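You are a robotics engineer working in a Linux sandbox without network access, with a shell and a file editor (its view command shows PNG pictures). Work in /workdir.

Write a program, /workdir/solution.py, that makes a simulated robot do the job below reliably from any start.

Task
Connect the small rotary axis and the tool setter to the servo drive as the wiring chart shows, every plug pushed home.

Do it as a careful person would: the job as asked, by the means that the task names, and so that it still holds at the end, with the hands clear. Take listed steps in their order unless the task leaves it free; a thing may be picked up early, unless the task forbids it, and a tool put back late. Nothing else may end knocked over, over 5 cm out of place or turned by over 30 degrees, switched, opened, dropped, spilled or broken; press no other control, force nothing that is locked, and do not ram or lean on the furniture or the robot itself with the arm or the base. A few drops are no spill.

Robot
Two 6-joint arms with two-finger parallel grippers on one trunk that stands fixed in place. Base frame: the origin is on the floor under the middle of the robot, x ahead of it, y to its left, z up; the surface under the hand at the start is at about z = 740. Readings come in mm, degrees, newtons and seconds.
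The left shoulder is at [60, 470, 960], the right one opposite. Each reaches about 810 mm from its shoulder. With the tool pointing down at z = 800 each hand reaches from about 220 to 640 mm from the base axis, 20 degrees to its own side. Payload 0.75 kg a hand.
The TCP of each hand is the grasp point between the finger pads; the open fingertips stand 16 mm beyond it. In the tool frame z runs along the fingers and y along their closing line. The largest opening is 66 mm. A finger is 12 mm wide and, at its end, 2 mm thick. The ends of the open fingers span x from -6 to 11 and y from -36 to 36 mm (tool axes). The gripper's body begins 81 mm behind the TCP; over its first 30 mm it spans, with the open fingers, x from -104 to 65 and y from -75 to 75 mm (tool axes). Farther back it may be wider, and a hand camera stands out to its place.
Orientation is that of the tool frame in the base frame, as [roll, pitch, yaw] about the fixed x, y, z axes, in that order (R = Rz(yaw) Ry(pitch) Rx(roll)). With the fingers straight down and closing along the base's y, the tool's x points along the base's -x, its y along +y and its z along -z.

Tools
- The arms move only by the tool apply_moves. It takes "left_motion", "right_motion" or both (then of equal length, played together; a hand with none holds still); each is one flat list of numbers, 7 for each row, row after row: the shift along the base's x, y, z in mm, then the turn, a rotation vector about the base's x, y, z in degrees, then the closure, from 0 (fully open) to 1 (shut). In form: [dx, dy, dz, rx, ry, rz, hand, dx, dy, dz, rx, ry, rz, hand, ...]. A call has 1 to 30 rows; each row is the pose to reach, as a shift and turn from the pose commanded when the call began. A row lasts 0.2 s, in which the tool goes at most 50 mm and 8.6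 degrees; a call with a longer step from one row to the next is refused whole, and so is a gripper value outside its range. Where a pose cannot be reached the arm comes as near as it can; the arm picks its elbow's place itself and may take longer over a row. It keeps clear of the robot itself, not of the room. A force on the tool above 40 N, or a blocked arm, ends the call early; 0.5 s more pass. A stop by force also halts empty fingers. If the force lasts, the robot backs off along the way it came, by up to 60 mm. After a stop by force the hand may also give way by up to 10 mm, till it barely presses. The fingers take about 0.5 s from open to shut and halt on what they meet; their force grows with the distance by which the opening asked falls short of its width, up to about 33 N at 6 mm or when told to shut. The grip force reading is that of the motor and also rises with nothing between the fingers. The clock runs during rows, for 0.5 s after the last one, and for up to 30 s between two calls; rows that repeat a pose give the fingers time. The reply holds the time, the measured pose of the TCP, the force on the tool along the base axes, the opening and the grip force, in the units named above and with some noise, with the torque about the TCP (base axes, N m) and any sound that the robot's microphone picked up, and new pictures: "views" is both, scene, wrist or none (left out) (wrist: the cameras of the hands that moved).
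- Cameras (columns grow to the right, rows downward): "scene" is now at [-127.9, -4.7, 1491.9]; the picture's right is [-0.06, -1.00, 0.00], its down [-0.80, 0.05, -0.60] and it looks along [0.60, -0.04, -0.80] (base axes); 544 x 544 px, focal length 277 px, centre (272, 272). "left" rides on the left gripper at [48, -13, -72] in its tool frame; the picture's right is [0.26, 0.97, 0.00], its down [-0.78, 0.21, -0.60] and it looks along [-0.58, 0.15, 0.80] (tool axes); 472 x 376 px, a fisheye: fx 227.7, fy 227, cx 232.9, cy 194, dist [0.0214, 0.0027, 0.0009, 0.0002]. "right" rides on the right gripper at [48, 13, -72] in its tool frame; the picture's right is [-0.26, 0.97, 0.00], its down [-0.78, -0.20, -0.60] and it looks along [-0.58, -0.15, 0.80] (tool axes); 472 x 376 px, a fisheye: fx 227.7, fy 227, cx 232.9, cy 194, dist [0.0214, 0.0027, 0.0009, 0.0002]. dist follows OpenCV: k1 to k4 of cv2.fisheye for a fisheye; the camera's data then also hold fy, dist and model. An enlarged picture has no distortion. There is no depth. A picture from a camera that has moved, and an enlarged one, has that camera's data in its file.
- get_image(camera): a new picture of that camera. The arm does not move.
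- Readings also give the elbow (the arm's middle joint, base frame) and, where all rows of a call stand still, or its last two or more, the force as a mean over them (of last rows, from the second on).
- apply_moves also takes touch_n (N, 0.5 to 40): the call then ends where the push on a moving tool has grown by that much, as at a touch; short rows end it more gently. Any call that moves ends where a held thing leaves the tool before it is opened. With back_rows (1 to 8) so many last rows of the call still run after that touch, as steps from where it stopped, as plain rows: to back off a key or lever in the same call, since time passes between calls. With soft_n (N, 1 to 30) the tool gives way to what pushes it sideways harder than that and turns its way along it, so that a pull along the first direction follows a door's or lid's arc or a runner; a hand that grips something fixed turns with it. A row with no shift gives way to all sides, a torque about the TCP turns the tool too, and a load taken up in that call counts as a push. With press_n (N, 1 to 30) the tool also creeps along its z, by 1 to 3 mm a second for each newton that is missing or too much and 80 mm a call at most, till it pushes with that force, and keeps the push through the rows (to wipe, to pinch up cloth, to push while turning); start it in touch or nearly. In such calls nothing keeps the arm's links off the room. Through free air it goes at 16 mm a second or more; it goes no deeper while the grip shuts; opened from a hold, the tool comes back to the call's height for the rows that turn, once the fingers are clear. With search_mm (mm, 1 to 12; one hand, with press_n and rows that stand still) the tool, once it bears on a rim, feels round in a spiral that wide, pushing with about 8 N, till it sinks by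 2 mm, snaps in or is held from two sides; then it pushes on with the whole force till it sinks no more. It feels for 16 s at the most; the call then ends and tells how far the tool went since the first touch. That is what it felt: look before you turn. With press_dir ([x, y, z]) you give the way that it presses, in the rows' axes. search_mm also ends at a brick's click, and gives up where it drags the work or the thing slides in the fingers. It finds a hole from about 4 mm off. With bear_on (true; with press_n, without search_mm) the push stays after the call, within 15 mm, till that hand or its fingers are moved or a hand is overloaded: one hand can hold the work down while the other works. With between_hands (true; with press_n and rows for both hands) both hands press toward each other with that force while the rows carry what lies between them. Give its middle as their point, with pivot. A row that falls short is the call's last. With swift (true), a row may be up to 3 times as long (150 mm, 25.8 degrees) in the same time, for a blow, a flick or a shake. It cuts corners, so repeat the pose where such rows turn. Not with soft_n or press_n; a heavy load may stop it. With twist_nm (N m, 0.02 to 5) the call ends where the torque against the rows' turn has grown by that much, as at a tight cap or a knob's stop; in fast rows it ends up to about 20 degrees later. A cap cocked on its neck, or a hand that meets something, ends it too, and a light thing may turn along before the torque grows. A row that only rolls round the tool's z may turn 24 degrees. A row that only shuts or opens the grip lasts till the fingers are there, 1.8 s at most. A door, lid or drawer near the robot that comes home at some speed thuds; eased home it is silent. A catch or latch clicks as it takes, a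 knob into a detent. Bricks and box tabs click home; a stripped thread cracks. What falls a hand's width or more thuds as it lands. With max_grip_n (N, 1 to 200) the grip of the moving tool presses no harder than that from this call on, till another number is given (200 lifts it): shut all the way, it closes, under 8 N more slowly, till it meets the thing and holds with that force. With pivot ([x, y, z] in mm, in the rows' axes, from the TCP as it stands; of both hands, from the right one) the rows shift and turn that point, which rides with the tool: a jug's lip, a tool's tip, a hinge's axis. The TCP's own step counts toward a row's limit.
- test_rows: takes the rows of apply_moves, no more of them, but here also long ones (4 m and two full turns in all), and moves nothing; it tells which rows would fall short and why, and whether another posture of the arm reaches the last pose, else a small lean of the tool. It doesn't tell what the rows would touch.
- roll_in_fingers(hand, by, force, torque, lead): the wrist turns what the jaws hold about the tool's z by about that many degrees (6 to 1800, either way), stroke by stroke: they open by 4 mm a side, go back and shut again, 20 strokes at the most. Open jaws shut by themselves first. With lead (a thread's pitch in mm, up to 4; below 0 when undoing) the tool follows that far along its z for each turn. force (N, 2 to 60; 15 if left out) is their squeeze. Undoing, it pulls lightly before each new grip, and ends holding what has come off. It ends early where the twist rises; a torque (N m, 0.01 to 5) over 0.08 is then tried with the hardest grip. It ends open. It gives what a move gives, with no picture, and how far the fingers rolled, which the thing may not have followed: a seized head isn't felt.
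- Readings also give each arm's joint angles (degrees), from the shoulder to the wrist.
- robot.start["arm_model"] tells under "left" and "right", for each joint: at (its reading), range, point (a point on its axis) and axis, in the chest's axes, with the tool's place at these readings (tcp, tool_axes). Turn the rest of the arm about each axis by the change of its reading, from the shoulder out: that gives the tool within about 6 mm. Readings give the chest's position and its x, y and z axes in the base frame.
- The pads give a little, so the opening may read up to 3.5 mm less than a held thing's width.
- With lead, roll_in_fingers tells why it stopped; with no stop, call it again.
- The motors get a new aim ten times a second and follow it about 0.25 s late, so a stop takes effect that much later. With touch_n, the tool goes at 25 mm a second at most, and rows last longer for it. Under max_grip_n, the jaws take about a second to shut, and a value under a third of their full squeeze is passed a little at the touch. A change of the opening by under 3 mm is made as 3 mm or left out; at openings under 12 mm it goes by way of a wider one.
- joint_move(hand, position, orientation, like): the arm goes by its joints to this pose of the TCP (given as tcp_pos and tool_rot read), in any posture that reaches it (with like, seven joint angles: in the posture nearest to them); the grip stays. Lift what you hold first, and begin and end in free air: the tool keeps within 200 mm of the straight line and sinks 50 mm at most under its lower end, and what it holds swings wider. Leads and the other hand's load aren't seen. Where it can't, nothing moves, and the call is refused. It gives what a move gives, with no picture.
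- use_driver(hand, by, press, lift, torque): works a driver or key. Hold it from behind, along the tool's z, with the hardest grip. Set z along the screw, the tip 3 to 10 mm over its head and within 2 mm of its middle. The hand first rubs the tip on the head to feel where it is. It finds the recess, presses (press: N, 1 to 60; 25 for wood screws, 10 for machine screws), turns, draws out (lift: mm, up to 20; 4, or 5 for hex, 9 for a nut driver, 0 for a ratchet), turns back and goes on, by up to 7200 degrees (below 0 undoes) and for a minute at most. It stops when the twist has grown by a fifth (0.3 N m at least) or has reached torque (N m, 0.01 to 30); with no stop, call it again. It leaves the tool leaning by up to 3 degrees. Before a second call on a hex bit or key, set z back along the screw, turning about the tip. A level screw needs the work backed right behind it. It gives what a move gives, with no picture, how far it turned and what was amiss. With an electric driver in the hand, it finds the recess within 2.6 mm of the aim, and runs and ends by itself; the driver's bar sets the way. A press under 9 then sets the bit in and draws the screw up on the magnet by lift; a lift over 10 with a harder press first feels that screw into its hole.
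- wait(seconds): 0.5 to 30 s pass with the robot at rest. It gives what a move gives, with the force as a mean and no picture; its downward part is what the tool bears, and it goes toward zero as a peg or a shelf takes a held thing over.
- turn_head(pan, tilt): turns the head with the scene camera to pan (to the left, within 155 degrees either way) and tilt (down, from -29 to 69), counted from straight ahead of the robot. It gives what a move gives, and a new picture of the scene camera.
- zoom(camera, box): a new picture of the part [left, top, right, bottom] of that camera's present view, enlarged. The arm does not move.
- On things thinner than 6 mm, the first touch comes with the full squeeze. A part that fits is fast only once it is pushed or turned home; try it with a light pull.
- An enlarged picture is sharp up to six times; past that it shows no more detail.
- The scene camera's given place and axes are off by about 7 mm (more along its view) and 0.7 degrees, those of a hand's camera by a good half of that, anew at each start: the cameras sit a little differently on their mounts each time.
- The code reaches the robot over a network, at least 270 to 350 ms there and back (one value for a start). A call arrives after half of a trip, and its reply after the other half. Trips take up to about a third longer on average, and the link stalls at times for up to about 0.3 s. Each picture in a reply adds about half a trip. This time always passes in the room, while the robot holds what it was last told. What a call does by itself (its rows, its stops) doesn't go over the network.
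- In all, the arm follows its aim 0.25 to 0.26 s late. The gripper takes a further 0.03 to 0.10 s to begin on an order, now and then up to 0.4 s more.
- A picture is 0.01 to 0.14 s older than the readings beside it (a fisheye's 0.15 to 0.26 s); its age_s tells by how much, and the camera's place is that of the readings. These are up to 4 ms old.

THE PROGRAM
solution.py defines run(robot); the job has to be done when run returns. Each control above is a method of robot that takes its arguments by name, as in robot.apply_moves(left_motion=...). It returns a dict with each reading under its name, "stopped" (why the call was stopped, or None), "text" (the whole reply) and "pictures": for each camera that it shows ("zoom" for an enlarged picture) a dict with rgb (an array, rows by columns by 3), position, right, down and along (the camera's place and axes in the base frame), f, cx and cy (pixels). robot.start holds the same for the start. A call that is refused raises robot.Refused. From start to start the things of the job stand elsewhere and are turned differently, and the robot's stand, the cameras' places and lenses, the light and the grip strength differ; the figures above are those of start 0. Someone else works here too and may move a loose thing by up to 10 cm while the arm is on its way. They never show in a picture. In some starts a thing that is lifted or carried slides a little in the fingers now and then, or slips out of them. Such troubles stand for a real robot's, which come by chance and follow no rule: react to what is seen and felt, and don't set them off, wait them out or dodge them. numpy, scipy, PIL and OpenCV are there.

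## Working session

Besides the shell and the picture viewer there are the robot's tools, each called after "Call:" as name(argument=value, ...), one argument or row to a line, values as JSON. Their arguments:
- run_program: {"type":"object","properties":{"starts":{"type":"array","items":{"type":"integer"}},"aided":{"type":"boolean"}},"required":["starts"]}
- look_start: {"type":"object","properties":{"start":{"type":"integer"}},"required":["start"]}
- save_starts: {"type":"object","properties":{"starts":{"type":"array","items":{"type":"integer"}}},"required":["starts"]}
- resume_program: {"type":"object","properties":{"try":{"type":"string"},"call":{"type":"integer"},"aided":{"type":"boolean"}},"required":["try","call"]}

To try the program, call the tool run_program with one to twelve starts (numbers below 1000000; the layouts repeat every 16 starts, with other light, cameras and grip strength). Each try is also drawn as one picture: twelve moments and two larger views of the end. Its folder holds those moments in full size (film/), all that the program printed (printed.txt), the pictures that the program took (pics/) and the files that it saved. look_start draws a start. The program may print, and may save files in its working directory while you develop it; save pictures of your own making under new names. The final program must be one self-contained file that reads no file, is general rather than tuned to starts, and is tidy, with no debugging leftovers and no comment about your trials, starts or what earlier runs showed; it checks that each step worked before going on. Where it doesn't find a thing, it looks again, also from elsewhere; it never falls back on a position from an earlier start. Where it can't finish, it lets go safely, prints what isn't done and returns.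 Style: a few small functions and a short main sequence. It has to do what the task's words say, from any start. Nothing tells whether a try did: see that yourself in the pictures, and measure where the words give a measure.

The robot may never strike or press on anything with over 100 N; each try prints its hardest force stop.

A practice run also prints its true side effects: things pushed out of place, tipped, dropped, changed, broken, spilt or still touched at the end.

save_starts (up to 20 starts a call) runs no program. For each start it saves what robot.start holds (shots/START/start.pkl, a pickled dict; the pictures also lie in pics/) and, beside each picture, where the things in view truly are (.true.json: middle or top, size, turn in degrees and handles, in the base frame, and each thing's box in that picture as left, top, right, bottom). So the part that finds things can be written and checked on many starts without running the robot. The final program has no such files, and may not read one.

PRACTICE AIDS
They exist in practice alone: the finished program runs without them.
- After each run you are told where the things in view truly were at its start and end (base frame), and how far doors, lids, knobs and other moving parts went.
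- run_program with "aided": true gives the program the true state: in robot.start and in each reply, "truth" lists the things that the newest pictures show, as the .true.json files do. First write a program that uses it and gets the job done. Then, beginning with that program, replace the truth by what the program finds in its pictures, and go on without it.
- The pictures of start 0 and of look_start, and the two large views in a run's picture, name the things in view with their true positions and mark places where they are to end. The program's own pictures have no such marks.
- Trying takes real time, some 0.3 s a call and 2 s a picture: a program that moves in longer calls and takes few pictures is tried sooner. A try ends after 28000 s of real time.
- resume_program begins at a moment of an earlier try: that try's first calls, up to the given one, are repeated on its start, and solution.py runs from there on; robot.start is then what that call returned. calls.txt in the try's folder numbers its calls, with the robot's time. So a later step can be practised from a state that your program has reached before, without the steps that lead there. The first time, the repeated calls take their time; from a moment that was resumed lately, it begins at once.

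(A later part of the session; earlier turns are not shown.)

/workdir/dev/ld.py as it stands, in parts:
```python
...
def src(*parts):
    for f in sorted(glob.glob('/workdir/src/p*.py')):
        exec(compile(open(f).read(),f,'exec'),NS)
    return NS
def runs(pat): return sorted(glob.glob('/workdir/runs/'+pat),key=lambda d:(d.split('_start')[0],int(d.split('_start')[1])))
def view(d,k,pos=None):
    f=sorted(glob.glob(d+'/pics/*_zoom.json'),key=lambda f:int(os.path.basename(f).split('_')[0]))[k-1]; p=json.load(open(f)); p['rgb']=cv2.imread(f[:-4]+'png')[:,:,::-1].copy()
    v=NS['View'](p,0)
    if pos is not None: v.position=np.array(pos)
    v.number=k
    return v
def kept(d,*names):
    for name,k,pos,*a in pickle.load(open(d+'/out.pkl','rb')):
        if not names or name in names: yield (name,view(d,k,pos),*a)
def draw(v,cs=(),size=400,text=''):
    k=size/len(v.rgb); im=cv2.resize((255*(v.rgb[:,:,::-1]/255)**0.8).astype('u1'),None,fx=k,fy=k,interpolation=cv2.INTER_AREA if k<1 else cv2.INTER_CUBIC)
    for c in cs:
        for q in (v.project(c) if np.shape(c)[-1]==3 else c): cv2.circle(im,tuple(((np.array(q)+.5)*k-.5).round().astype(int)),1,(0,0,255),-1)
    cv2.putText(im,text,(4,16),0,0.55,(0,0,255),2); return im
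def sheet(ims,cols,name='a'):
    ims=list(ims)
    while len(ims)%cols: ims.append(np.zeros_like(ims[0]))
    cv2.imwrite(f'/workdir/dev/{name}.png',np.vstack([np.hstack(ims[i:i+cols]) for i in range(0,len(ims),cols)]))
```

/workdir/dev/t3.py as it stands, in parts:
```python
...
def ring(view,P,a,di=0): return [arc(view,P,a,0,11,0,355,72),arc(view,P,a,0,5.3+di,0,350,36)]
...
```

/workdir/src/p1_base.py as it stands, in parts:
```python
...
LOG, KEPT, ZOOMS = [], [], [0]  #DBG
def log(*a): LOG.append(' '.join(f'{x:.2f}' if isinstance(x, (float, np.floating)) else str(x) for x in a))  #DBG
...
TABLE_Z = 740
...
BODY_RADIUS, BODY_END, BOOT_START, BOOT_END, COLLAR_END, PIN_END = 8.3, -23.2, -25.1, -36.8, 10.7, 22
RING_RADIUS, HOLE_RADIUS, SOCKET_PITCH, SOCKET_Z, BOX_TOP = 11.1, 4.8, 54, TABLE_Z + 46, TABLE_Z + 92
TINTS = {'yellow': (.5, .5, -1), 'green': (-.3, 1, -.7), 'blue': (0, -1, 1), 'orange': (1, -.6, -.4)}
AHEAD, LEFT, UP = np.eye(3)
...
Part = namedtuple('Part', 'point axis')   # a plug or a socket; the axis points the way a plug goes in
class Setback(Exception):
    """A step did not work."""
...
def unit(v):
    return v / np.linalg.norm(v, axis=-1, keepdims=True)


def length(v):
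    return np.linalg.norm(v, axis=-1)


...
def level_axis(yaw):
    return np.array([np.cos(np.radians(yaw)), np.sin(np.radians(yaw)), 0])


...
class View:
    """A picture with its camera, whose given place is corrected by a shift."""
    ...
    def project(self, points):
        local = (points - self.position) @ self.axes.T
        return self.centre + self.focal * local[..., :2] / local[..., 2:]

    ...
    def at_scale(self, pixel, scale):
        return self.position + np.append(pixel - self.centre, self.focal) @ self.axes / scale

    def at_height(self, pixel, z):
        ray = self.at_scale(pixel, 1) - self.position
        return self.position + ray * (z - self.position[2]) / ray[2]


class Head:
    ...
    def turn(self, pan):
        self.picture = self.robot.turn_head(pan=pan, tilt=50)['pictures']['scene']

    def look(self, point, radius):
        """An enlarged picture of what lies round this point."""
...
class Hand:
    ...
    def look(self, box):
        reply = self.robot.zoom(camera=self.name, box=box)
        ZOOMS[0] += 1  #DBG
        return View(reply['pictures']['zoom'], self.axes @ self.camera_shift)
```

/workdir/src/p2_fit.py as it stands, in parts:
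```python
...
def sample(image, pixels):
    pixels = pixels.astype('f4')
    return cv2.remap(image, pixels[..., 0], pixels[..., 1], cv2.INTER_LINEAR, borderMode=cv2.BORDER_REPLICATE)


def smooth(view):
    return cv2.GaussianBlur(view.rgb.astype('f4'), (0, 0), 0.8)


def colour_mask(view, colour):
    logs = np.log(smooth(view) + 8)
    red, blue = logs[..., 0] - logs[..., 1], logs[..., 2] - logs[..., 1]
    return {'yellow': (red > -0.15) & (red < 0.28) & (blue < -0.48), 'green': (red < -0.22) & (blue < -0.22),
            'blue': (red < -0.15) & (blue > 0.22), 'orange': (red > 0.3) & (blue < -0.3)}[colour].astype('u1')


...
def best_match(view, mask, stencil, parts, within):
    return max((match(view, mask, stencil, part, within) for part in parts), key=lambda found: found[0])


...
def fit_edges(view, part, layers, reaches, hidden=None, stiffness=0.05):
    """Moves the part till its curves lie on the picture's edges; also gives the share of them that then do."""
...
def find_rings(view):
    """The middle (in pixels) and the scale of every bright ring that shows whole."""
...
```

View /workdir/dev/a.png

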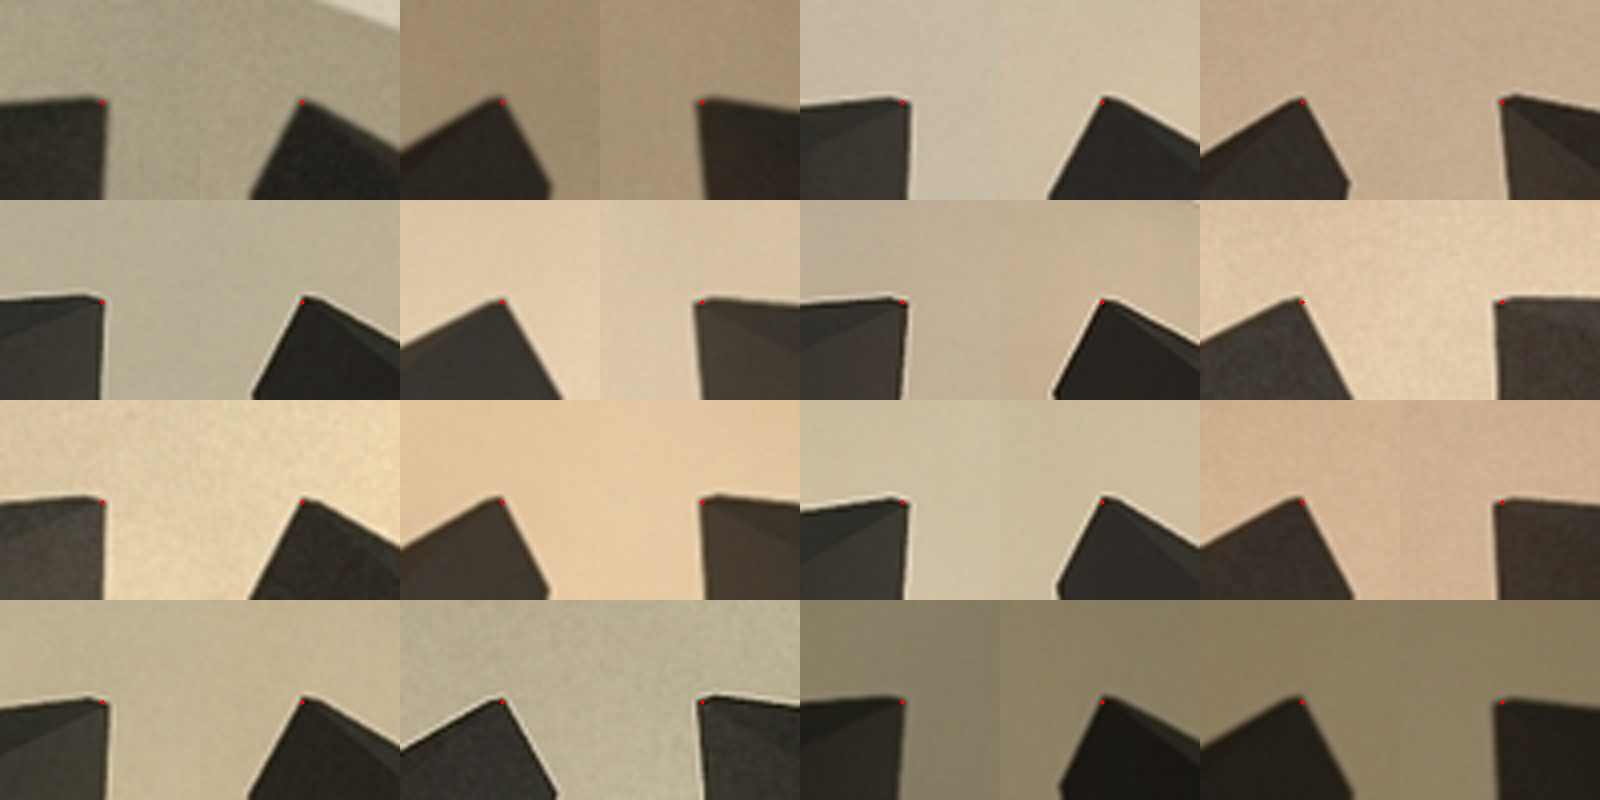

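```bash
cd /workdir; cat > src/p3_survey.py <<'E'
# ---------------------------------------------------------------- sockets, chart and loose plugs

def rows_of_sockets(points):
    """Sorts points into rows with the sockets' spacing, from left to right."""
    points = [p for p in sorted(points, key=lambda p: -p[1]) if any(abs(length(p - q) - SOCKET_PITCH) < 5 for q in points)]
    breaks = [k for k in range(1, len(points)) if length(points[k] - points[k - 1]) > SOCKET_PITCH + 5]
    return np.split(np.array(points), breaks)


def find_panels(head):
    """The drive's four sockets and the axis's three, as the scene camera sees them."""
    points = []
    for y in (-300, -150, 0, 150, 300):
        view = head.look(np.array([510, y, SOCKET_Z]), 190)
        for pixel, scale in find_rings(view):
            point = view.at_height(pixel, SOCKET_Z)
            if abs(scale / view.scale(point) - 1) < 0.15 and all(length(point - other) > 10 for other in points):
                points.append(point)
    rows = rows_of_sockets(points)
    if sorted(map(len, rows)) != [3, 4]:
        raise Setback('the sockets were not all found')
    return rows


def face_on(view, image, middle, right, up, width, height, scale):
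    """What a flat patch round this point looks like from straight ahead, with so many pixels to the mm."""
    downs, rights = np.mgrid[-height / 2:height / 2:1 / scale, -width / 2:width / 2:1 / scale]
    return sample(image, view.project(middle + rights[..., None] * right - downs[..., None] * up))


def word_shape(patch, last_of_two=False):
    """Light lettering on a dark patch, cropped and scaled so that the dot product of two of them tells their likeness."""
    ink = patch > (np.percentile(patch, 20) + np.percentile(patch, 98)) / 2
    columns = np.flatnonzero(ink.any(0))
    if last_of_two:
        columns = columns[np.diff(columns).argmax() + 1:]
    patch, ink = (image[:, columns[0]:columns[-1] + 1] for image in (patch, ink))
    lines = np.flatnonzero(ink.mean(1) > 0.1)
    shape = cv2.resize(patch[lines[0]:lines[-1] + 1], (48, 12), interpolation=cv2.INTER_AREA).ravel()
    return unit(shape - shape.mean())


def read_panel(view, row):
    """The sockets of one row as a hand's camera sees them, and the word printed above each."""
    grey = smooth(view).min(2)
    rings = [fit_edges(view, Part(view.at_scale(*ring), AHEAD), [(ring_outline, grey, True)], (4, 2, 2)) for ring in find_rings(view)]
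    for points in rows_of_sockets([ring.point for ring, share in rings if share > 0.5]):
        if len(points) == len(row) and length(points.mean(0) - row.mean(0)) < 70:
            right = unit(points[-1] - points[0])
            up = unit(np.cross(right, np.median([ring.axis for ring, share in rings if share > 0.5], axis=0)))
            patches = [face_on(view, grey, point + 24 * up, right, up, 53, 20, 4) for point in points]
            PATCHES.extend(patches)  #DBG
            return points, [word_shape(patch) for patch in patches]
    raise Setback('a hand camera did not find its row of sockets')
PATCHES = []  #DBG


def read_chart(view, middle):
    """For each lead's colour, the last word of the label at either end of its line."""
    def flat(image):
        return face_on(view, image, middle, -LEFT, UP, 660, 300, 2)

    grey = flat(smooth(view).max(2))
    paper = cv2.morphologyEx(grey, cv2.MORPH_CLOSE, np.ones((101, 101), 'u1'))
    labels = []
    for outline in cv2.findContours((grey < 0.5 * paper).astype('u1'), cv2.RETR_EXTERNAL, cv2.CHAIN_APPROX_NONE)[0]:
        centre, (width, height), angle = cv2.minAreaRect(outline)
        width, height, angle = (height, width, angle - 90) if angle > 45 else (width, height, angle)
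        if 170 < width < 380 and 40 < height < 90 and cv2.contourArea(outline) > 0.85 * width * height:
            level = cv2.warpAffine(grey, cv2.getRotationMatrix2D(centre, angle, 1), grey.shape[::-1])
            patch = cv2.getRectSubPix(level, (int(width) - 16, int(height) - 14), centre)
            PATCHES.append(patch)  #DBG
            labels.append((*np.round(centre).astype(int), word_shape(patch, last_of_two=True)))
    labels.sort(key=lambda label: label[0])
    masks, chart = {colour: flat(colour_mask(view, colour)) for colour in TINTS}, {}
    columns = [sorted(column, key=lambda label: label[1]) for column in (labels[:4], labels[4:])]
    for (x0, y0, first), (x1, y1, second) in zip(*columns):
        line = np.s_[(y0 + y1) // 2 - 30:(y0 + y1) // 2 + 40, x0:x1]
        chart[max(TINTS, key=lambda colour: masks[colour][line].sum())] = first, second
    if len(labels) != 8 or len(chart) != 4:
        raise Setback('the chart could not be read')
    return chart


def lead_for_each_socket(chart, socket_words):
    colours, chart_words = zip(*((colour, word) for colour, words in chart.items() for word in words))
    likeness = np.array(socket_words) @ np.array(chart_words).T
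    sockets, words = linear_sum_assignment(likeness, maximize=True)
    log('likeness', likeness[sockets, words] * 100, np.sort(likeness, 1)[:, -2] * 100)  #DBG
    if likeness[sockets, words].min() < 0.4:
        raise Setback('the labels of the sockets were not found on the chart')
    return [colours[k] for k in words]


def find_plugs(view, colour, hidden):
    """The plugs of this colour that lie on the table, each with its score."""
    mask, found = colour_mask(view, colour), []
    mask[hidden] = 0
    thickness = cv2.distanceTransform(cv2.morphologyEx(mask, cv2.MORPH_CLOSE, np.ones((3, 3), 'u1')), cv2.DIST_L2, 5)
    for _ in range(6):
        _, radius, _, pixel = cv2.minMaxLoc(thickness)
        point = view.at_height(np.array(pixel), TABLE_Z + BODY_RADIUS)
        cv2.circle(thickness, pixel, int(2 * radius + 8 * abs(view.scale(point))), 0, -1)
        if 4 < radius / view.scale(point) < 12:
            guesses = [Part(point - BODY_END / 2 * level_axis(yaw), level_axis(yaw)) for yaw in range(0, 360, 8)]
            score, plug = best_match(view, mask, plug_stencil, guesses, 8)
            found.append((score, Part(view.at_height(view.project(plug.point), point[2]), plug.axis)))
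    return found


E
cat > dev/t13.py <<'E'
import sys,time; sys.path.insert(0,'/workdir/dev')
from ld import *; globals().update(src())
ims=[]
for d in runs('011*'):
    words=[]; rows=[]; PATCHES.clear()
    for _,v,p,R,row in kept(d,'panel'):
        pts,w=read_panel(v,row); words+=w; rows.append(row)
    v=next(kept(d,'chart'))[1]
    try:
        ch=read_chart(v,np.vstack(rows).mean(0)+[200,0,130]); print(d[-2:],lead_for_each_socket(ch,words),LOG[-1])
    except Setback as e: print(d[-2:],e,len(PATCHES))
    P=PATCHES+[PATCHES[0]*0]*15
    ims+=[cv2.resize(cv2.normalize(p,None,0,255,cv2.NORM_MINMAX).astype('u1'),(120,44),interpolation=cv2.INTER_AREA) for p in P[:15]]
ims=[cv2.copyMakeBorder(i,1,1,1,1,cv2.BORDER_CONSTANT,value=128) for i in ims]
sheet(ims,15)
for d in runs('011*')[::1]:
    t=time.time(); out=[]
    for _,v in kept(d,'table'):
        for c in TINTS:
            for sc,p in find_plugs(v,c,np.zeros(v.rgb.shape[:2],bool)):
                if sc>.2: out.append(f"{c[0]}{sc:.2f}({p.point[0]:.0f},{p.point[1]:.0f},{np.degrees(np.arctan2(p.axis[1],p.axis[0])):.0f})")
    print(d[-2:],f'{time.time()-t:.1f}s',' '.join(sorted(out)))
E
python3 dev/t13.py
```

```text
16 the labels of the sockets were not found on the chart 15
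17 ['yellow', 'green', 'blue', 'orange', 'blue', 'orange', 'green'] likeness [89.9 96.4 94.3 84.7 90.4 95.8 81.3] [71.5 79.  80.5 62.  16.4 15.  15.1]
18 ['yellow', 'green', 'blue', 'orange', 'blue', 'orange', 'green'] likeness [78.9 87.4 84.1 84.5 95.3 97.5 74.1] [62.5 73.9 70.6 59.4 20.8 22.7 25. ]
19 ['yellow', 'green', 'blue', 'orange', 'blue', 'orange', 'green'] likeness [94.9 95.2 94.6 93.  90.3 94.6 81. ] [72.5 79.9 78.4 63.1 14.9 16.4 16.7]
20 ['yellow', 'green', 'blue', 'orange', 'blue', 'orange', 'green'] likeness [85.5 92.6 88.8 88.  94.4 95.7 81. ] [69.7 77.8 79.2 61.  18.2 19.  20.6]
21 ['yellow', 'green', 'blue', 'orange', 'blue', 'orange', 'green'] likeness [81.7 93.2 87.8 92.7 94.2 95.1 91. ] [70.3 74.2 78.9 61.1 19.3 21.6 20.8]
22 ['yellow', 'green', 'blue', 'orange', 'blue', 'orange', 'green'] likeness [71.6 97.  96.3 90.9 86.5 90.7 61.5] [55.1 82.  81.5 59.2 16.4 12.8 30.2]
23 ['yellow', 'green', 'blue', 'orange', 'blue', 'orange', 'green'] likeness [95.  97.9 97.6 93.6 84.8 91.3 72.7] [72.3 81.5 81.6 66.8 18.6 17.1 18.1]
16 1.1s b0.63(452,110,-88) b0.65(451,110,-88) b0.87(449,147,96) b0.87(449,147,96) b0.93(441,-341,-88) g0.67(318,130,-80) g0.83(315,144,-88) g0.93(346,-325,-88) g0.94(314,167,96) o0.22(508,-210,136) o0.22(539,-246,-56) o0.93(349,241,104) o0.93(472,-234,-80) o0.93(472,-234,-80) y0.90(467,-29,-72) y0.90(467,-29,-72)
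17 0.8s b0.69(395,340,-80) b0.91(394,375,88) b0.92(396,-122,-88) b0.93(396,-122,-88) g0.91(281,353,88) g0.94(292,-145,-88) g0.94(292,-145,-88) o0.90(244,267,88) o0.92(250,-232,-88) y0.90(401,78,-88) y0.90(401,78,-88)
18 1.0s b0.67(422,159,-80) b0.67(422,159,-80) b0.88(420,195,88) b0.88(420,195,88) b0.93(427,-295,-88) g0.89(255,-279,-96) g0.94(277,210,88) g0.94(277,210,88) o0.90(382,-125,-80) o0.90(382,-126,-80) o0.91(278,352,104) y0.24(495,89,-128) y0.24(496,89,-128) y0.90(404,83,-88) y0.90(404,83,-88)
19 2.1s b0.70(469,285,-88) b0.81(620,304,-88) b0.83(465,-159,88) b0.93(465,-183,-88) b0.93(468,319,88) g0.70(398,-189,80) g0.82(376,255,-88) g0.90(377,278,88) g0.94(396,-224,-88) o0.43(251,128,-96) o0.44(249,10,96) o0.44(254,85,88) o0.45(254,76,-88) o0.45(255,80,-88) o0.46(249,-52,-96) o0.46(249,22,-96) o0.46(250,124,96) o0.46(250,139,96) o0.47(250,125,96) o0.47(255,95,-88) o0.48(249,-14,96) o0.48(249,-8,96) o0.48(249,36,-96) o0.49(255,174,88) o0.50(250,177,96) o0.52(250,176,96) o0.52(255,175,88) y0.39(498,85,64) y0.47(491,76,80) y0.49(491,51,-88) y0.55(634,48,-104) y0.83(637,53,-96) y0.84(638,78,88)
20 2.0s b0.68(527,227,-88) b0.68(527,227,-88) b0.78(591,357,-80) b0.91(527,262,88) b0.91(527,262,88) b0.93(531,-241,-88) g0.92(285,386,104) g0.93(369,-107,-88) g0.93(369,-108,-88) o0.46(229,181,-96) o0.46(229,186,96) o0.46(230,73,96) o0.47(230,-5,-96) o0.47(230,140,-96) o0.47(230,29,-96) o0.47(230,41,-96) o0.47(230,71,96) o0.47(230,73,96) o0.49(239,-64,-80) o0.49(333,252,-72) o0.50(333,251,-72) o0.52(239,-66,-80) o0.53(235,-68,-88) o0.54(229,223,96) o0.54(229,225,96) o0.58(331,-178,72) o0.72(326,-213,-88) y0.27(592,57,-104) y0.29(592,57,-104) y0.89(500,68,-80) y0.89(500,68,-80)
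21 1.0s b0.54(543,151,88) b0.56(543,151,88) b0.91(491,-347,-88) b0.93(506,151,88) b0.93(506,151,88) g0.63(452,-228,88) g0.82(344,196,-88) g0.92(455,-266,-80) g0.94(340,219,104) o0.68(314,289,-80) o0.88(306,-175,-88) o0.88(306,-175,-88) o0.93(312,324,88) y0.90(451,15,-96) y0.90(451,15,-96)
22 1.1s b0.92(455,-271,-80) b0.93(375,199,72) b0.93(375,199,72) g0.30(509,-90,-168) g0.31(510,-90,-168) g0.91(452,-99,-72) g0.91(454,-98,-64) g0.93(364,367,96) o0.63(263,270,-80) o0.91(233,-192,-96) o0.92(261,307,88) y0.65(470,136,96) y0.65(504,99,-112) y0.66(470,136,96) y0.68(505,100,-112) y0.92(480,100,-64) y0.92(480,100,-64)
23 1.2s b0.75(327,152,-80) b0.89(322,178,96) b0.91(398,-314,-80) g0.45(577,-343,-104) g0.47(579,-301,104) g0.89(476,151,88) g0.89(476,151,88) g0.91(438,-345,-96) o0.70(250,112,-72) o0.84(245,122,-88) o0.90(243,147,96) o0.95(269,-350,-88) y0.22(530,219,8) y0.30(576,-45,-96) y0.31(576,-45,-96) y0.90(441,-50,-88) y0.90(441,-50,-88)
```

View /workdir/dev/a.png

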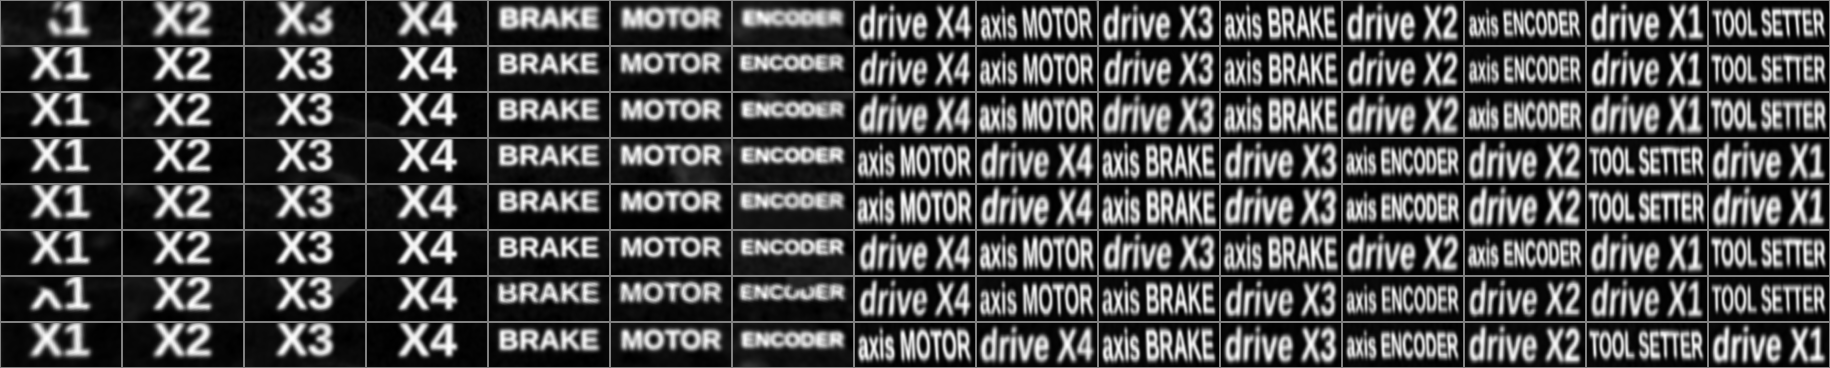

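```bash
cd /workdir; cat > dev/t14.py <<'E'
import sys,time; sys.path.insert(0,'/workdir/dev')
from ld import *; globals().update(src())
ims=[]
COL={'yellow':(0,255,255),'green':(0,255,0),'blue':(255,80,0),'orange':(0,120,255)}
def masks(v,size=460):
    im=np.zeros_like(v.rgb)
    for c in TINTS: im[colour_mask(v,c)>0]=COL[c]
    return cv2.resize(im,(size,size),interpolation=cv2.INTER_AREA)
if __name__=='__main__':
  for d in runs('011_start19')+runs('011_start20')+runs('011_start23'):
    for _,v in list(kept(d,'table'))[1:]:
        ims+=[draw(v,size=460),masks(v)]
  sheet(ims,4)
E
python3 dev/t14.py
```

```text
(no output)
```

View /workdir/dev/a.png

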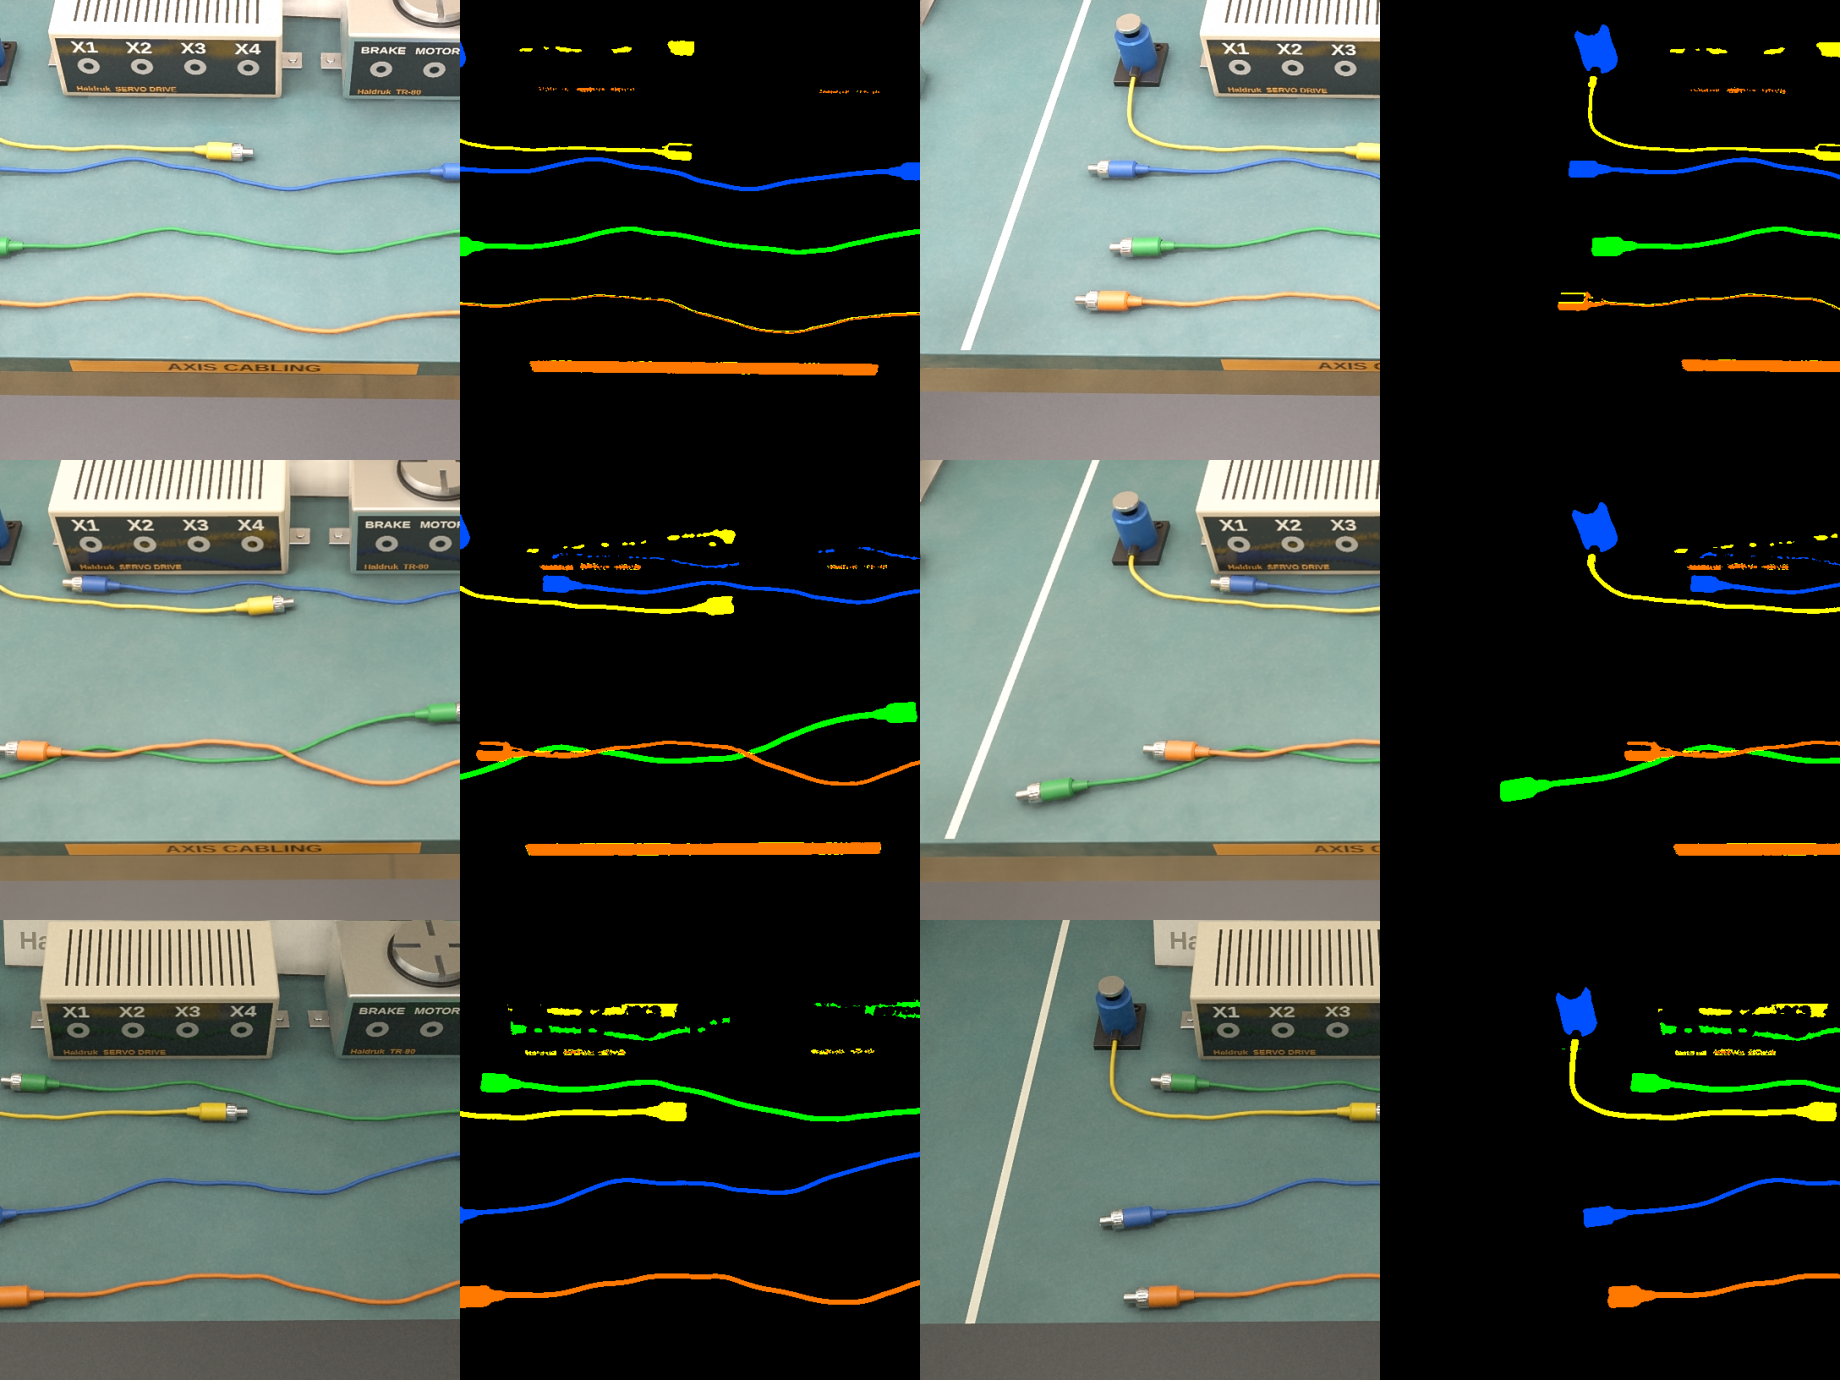

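```bash
cd /workdir; cat > dev/t15.py <<'E'
import sys,time; sys.path.insert(0,'/workdir/dev')
from ld import *; globals().update(src())
pics=[v for d in runs('011*') for _,v,*_ in kept(d,'table','panel')]
for d in runs('00[34]*'):
    o=pickle.load(open(d+'/out.pkl','rb')); v=View(o[1]['pictures']['zoom'],0); v.rgb=v.rgb[220:400]; pics.append(v)
for d in runs('00[789]*'):
    pics+=[view(d,k) for k in range(2,len(glob.glob(d+'/pics/*_zoom.json')),2)]
rng=np.random.default_rng(0); out=[]
for top in (1e5,290,265):
  for lo,hi in ((60,190),(190,256)):
    im=np.zeros((600,600,3),'u1')+40
    for v in pics:
        s=smooth(v); g=cv2.morphologyEx(s,cv2.MORPH_GRADIENT,np.ones((3,3))).max(2)
        px=s[(g<22)&(s.max(2)>lo)&(s.max(2)<=hi)]; l=np.log(-np.log(1-(px+8)/(top+8)))
        x=np.clip((l[:,0]-l[:,1])*180+300,0,599).astype(int); y=np.clip(200-(l[:,2]-l[:,1])*180,0,599).astype(int)
        k=rng.random(len(x))<0.15; im[y[k],x[k]]=px[k,::-1]
    for t in np.arange(-2,2.1,.5):
        cv2.line(im,(int(300+t*180),0),(int(300+t*180),599),(255,255,255) if t==0 else (90,90,90)); cv2.line(im,(0,int(200-t*180)),(599,int(200-t*180)),(255,255,255) if t==0 else (90,90,90))
    cv2.putText(im,f'{top} {lo}',(5,20),0,.6,(0,0,255),2); out.append(im)
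sheet(out[0::2]+out[1::2],3)
E
python3 dev/t15.py
```

```text
(no output)
```

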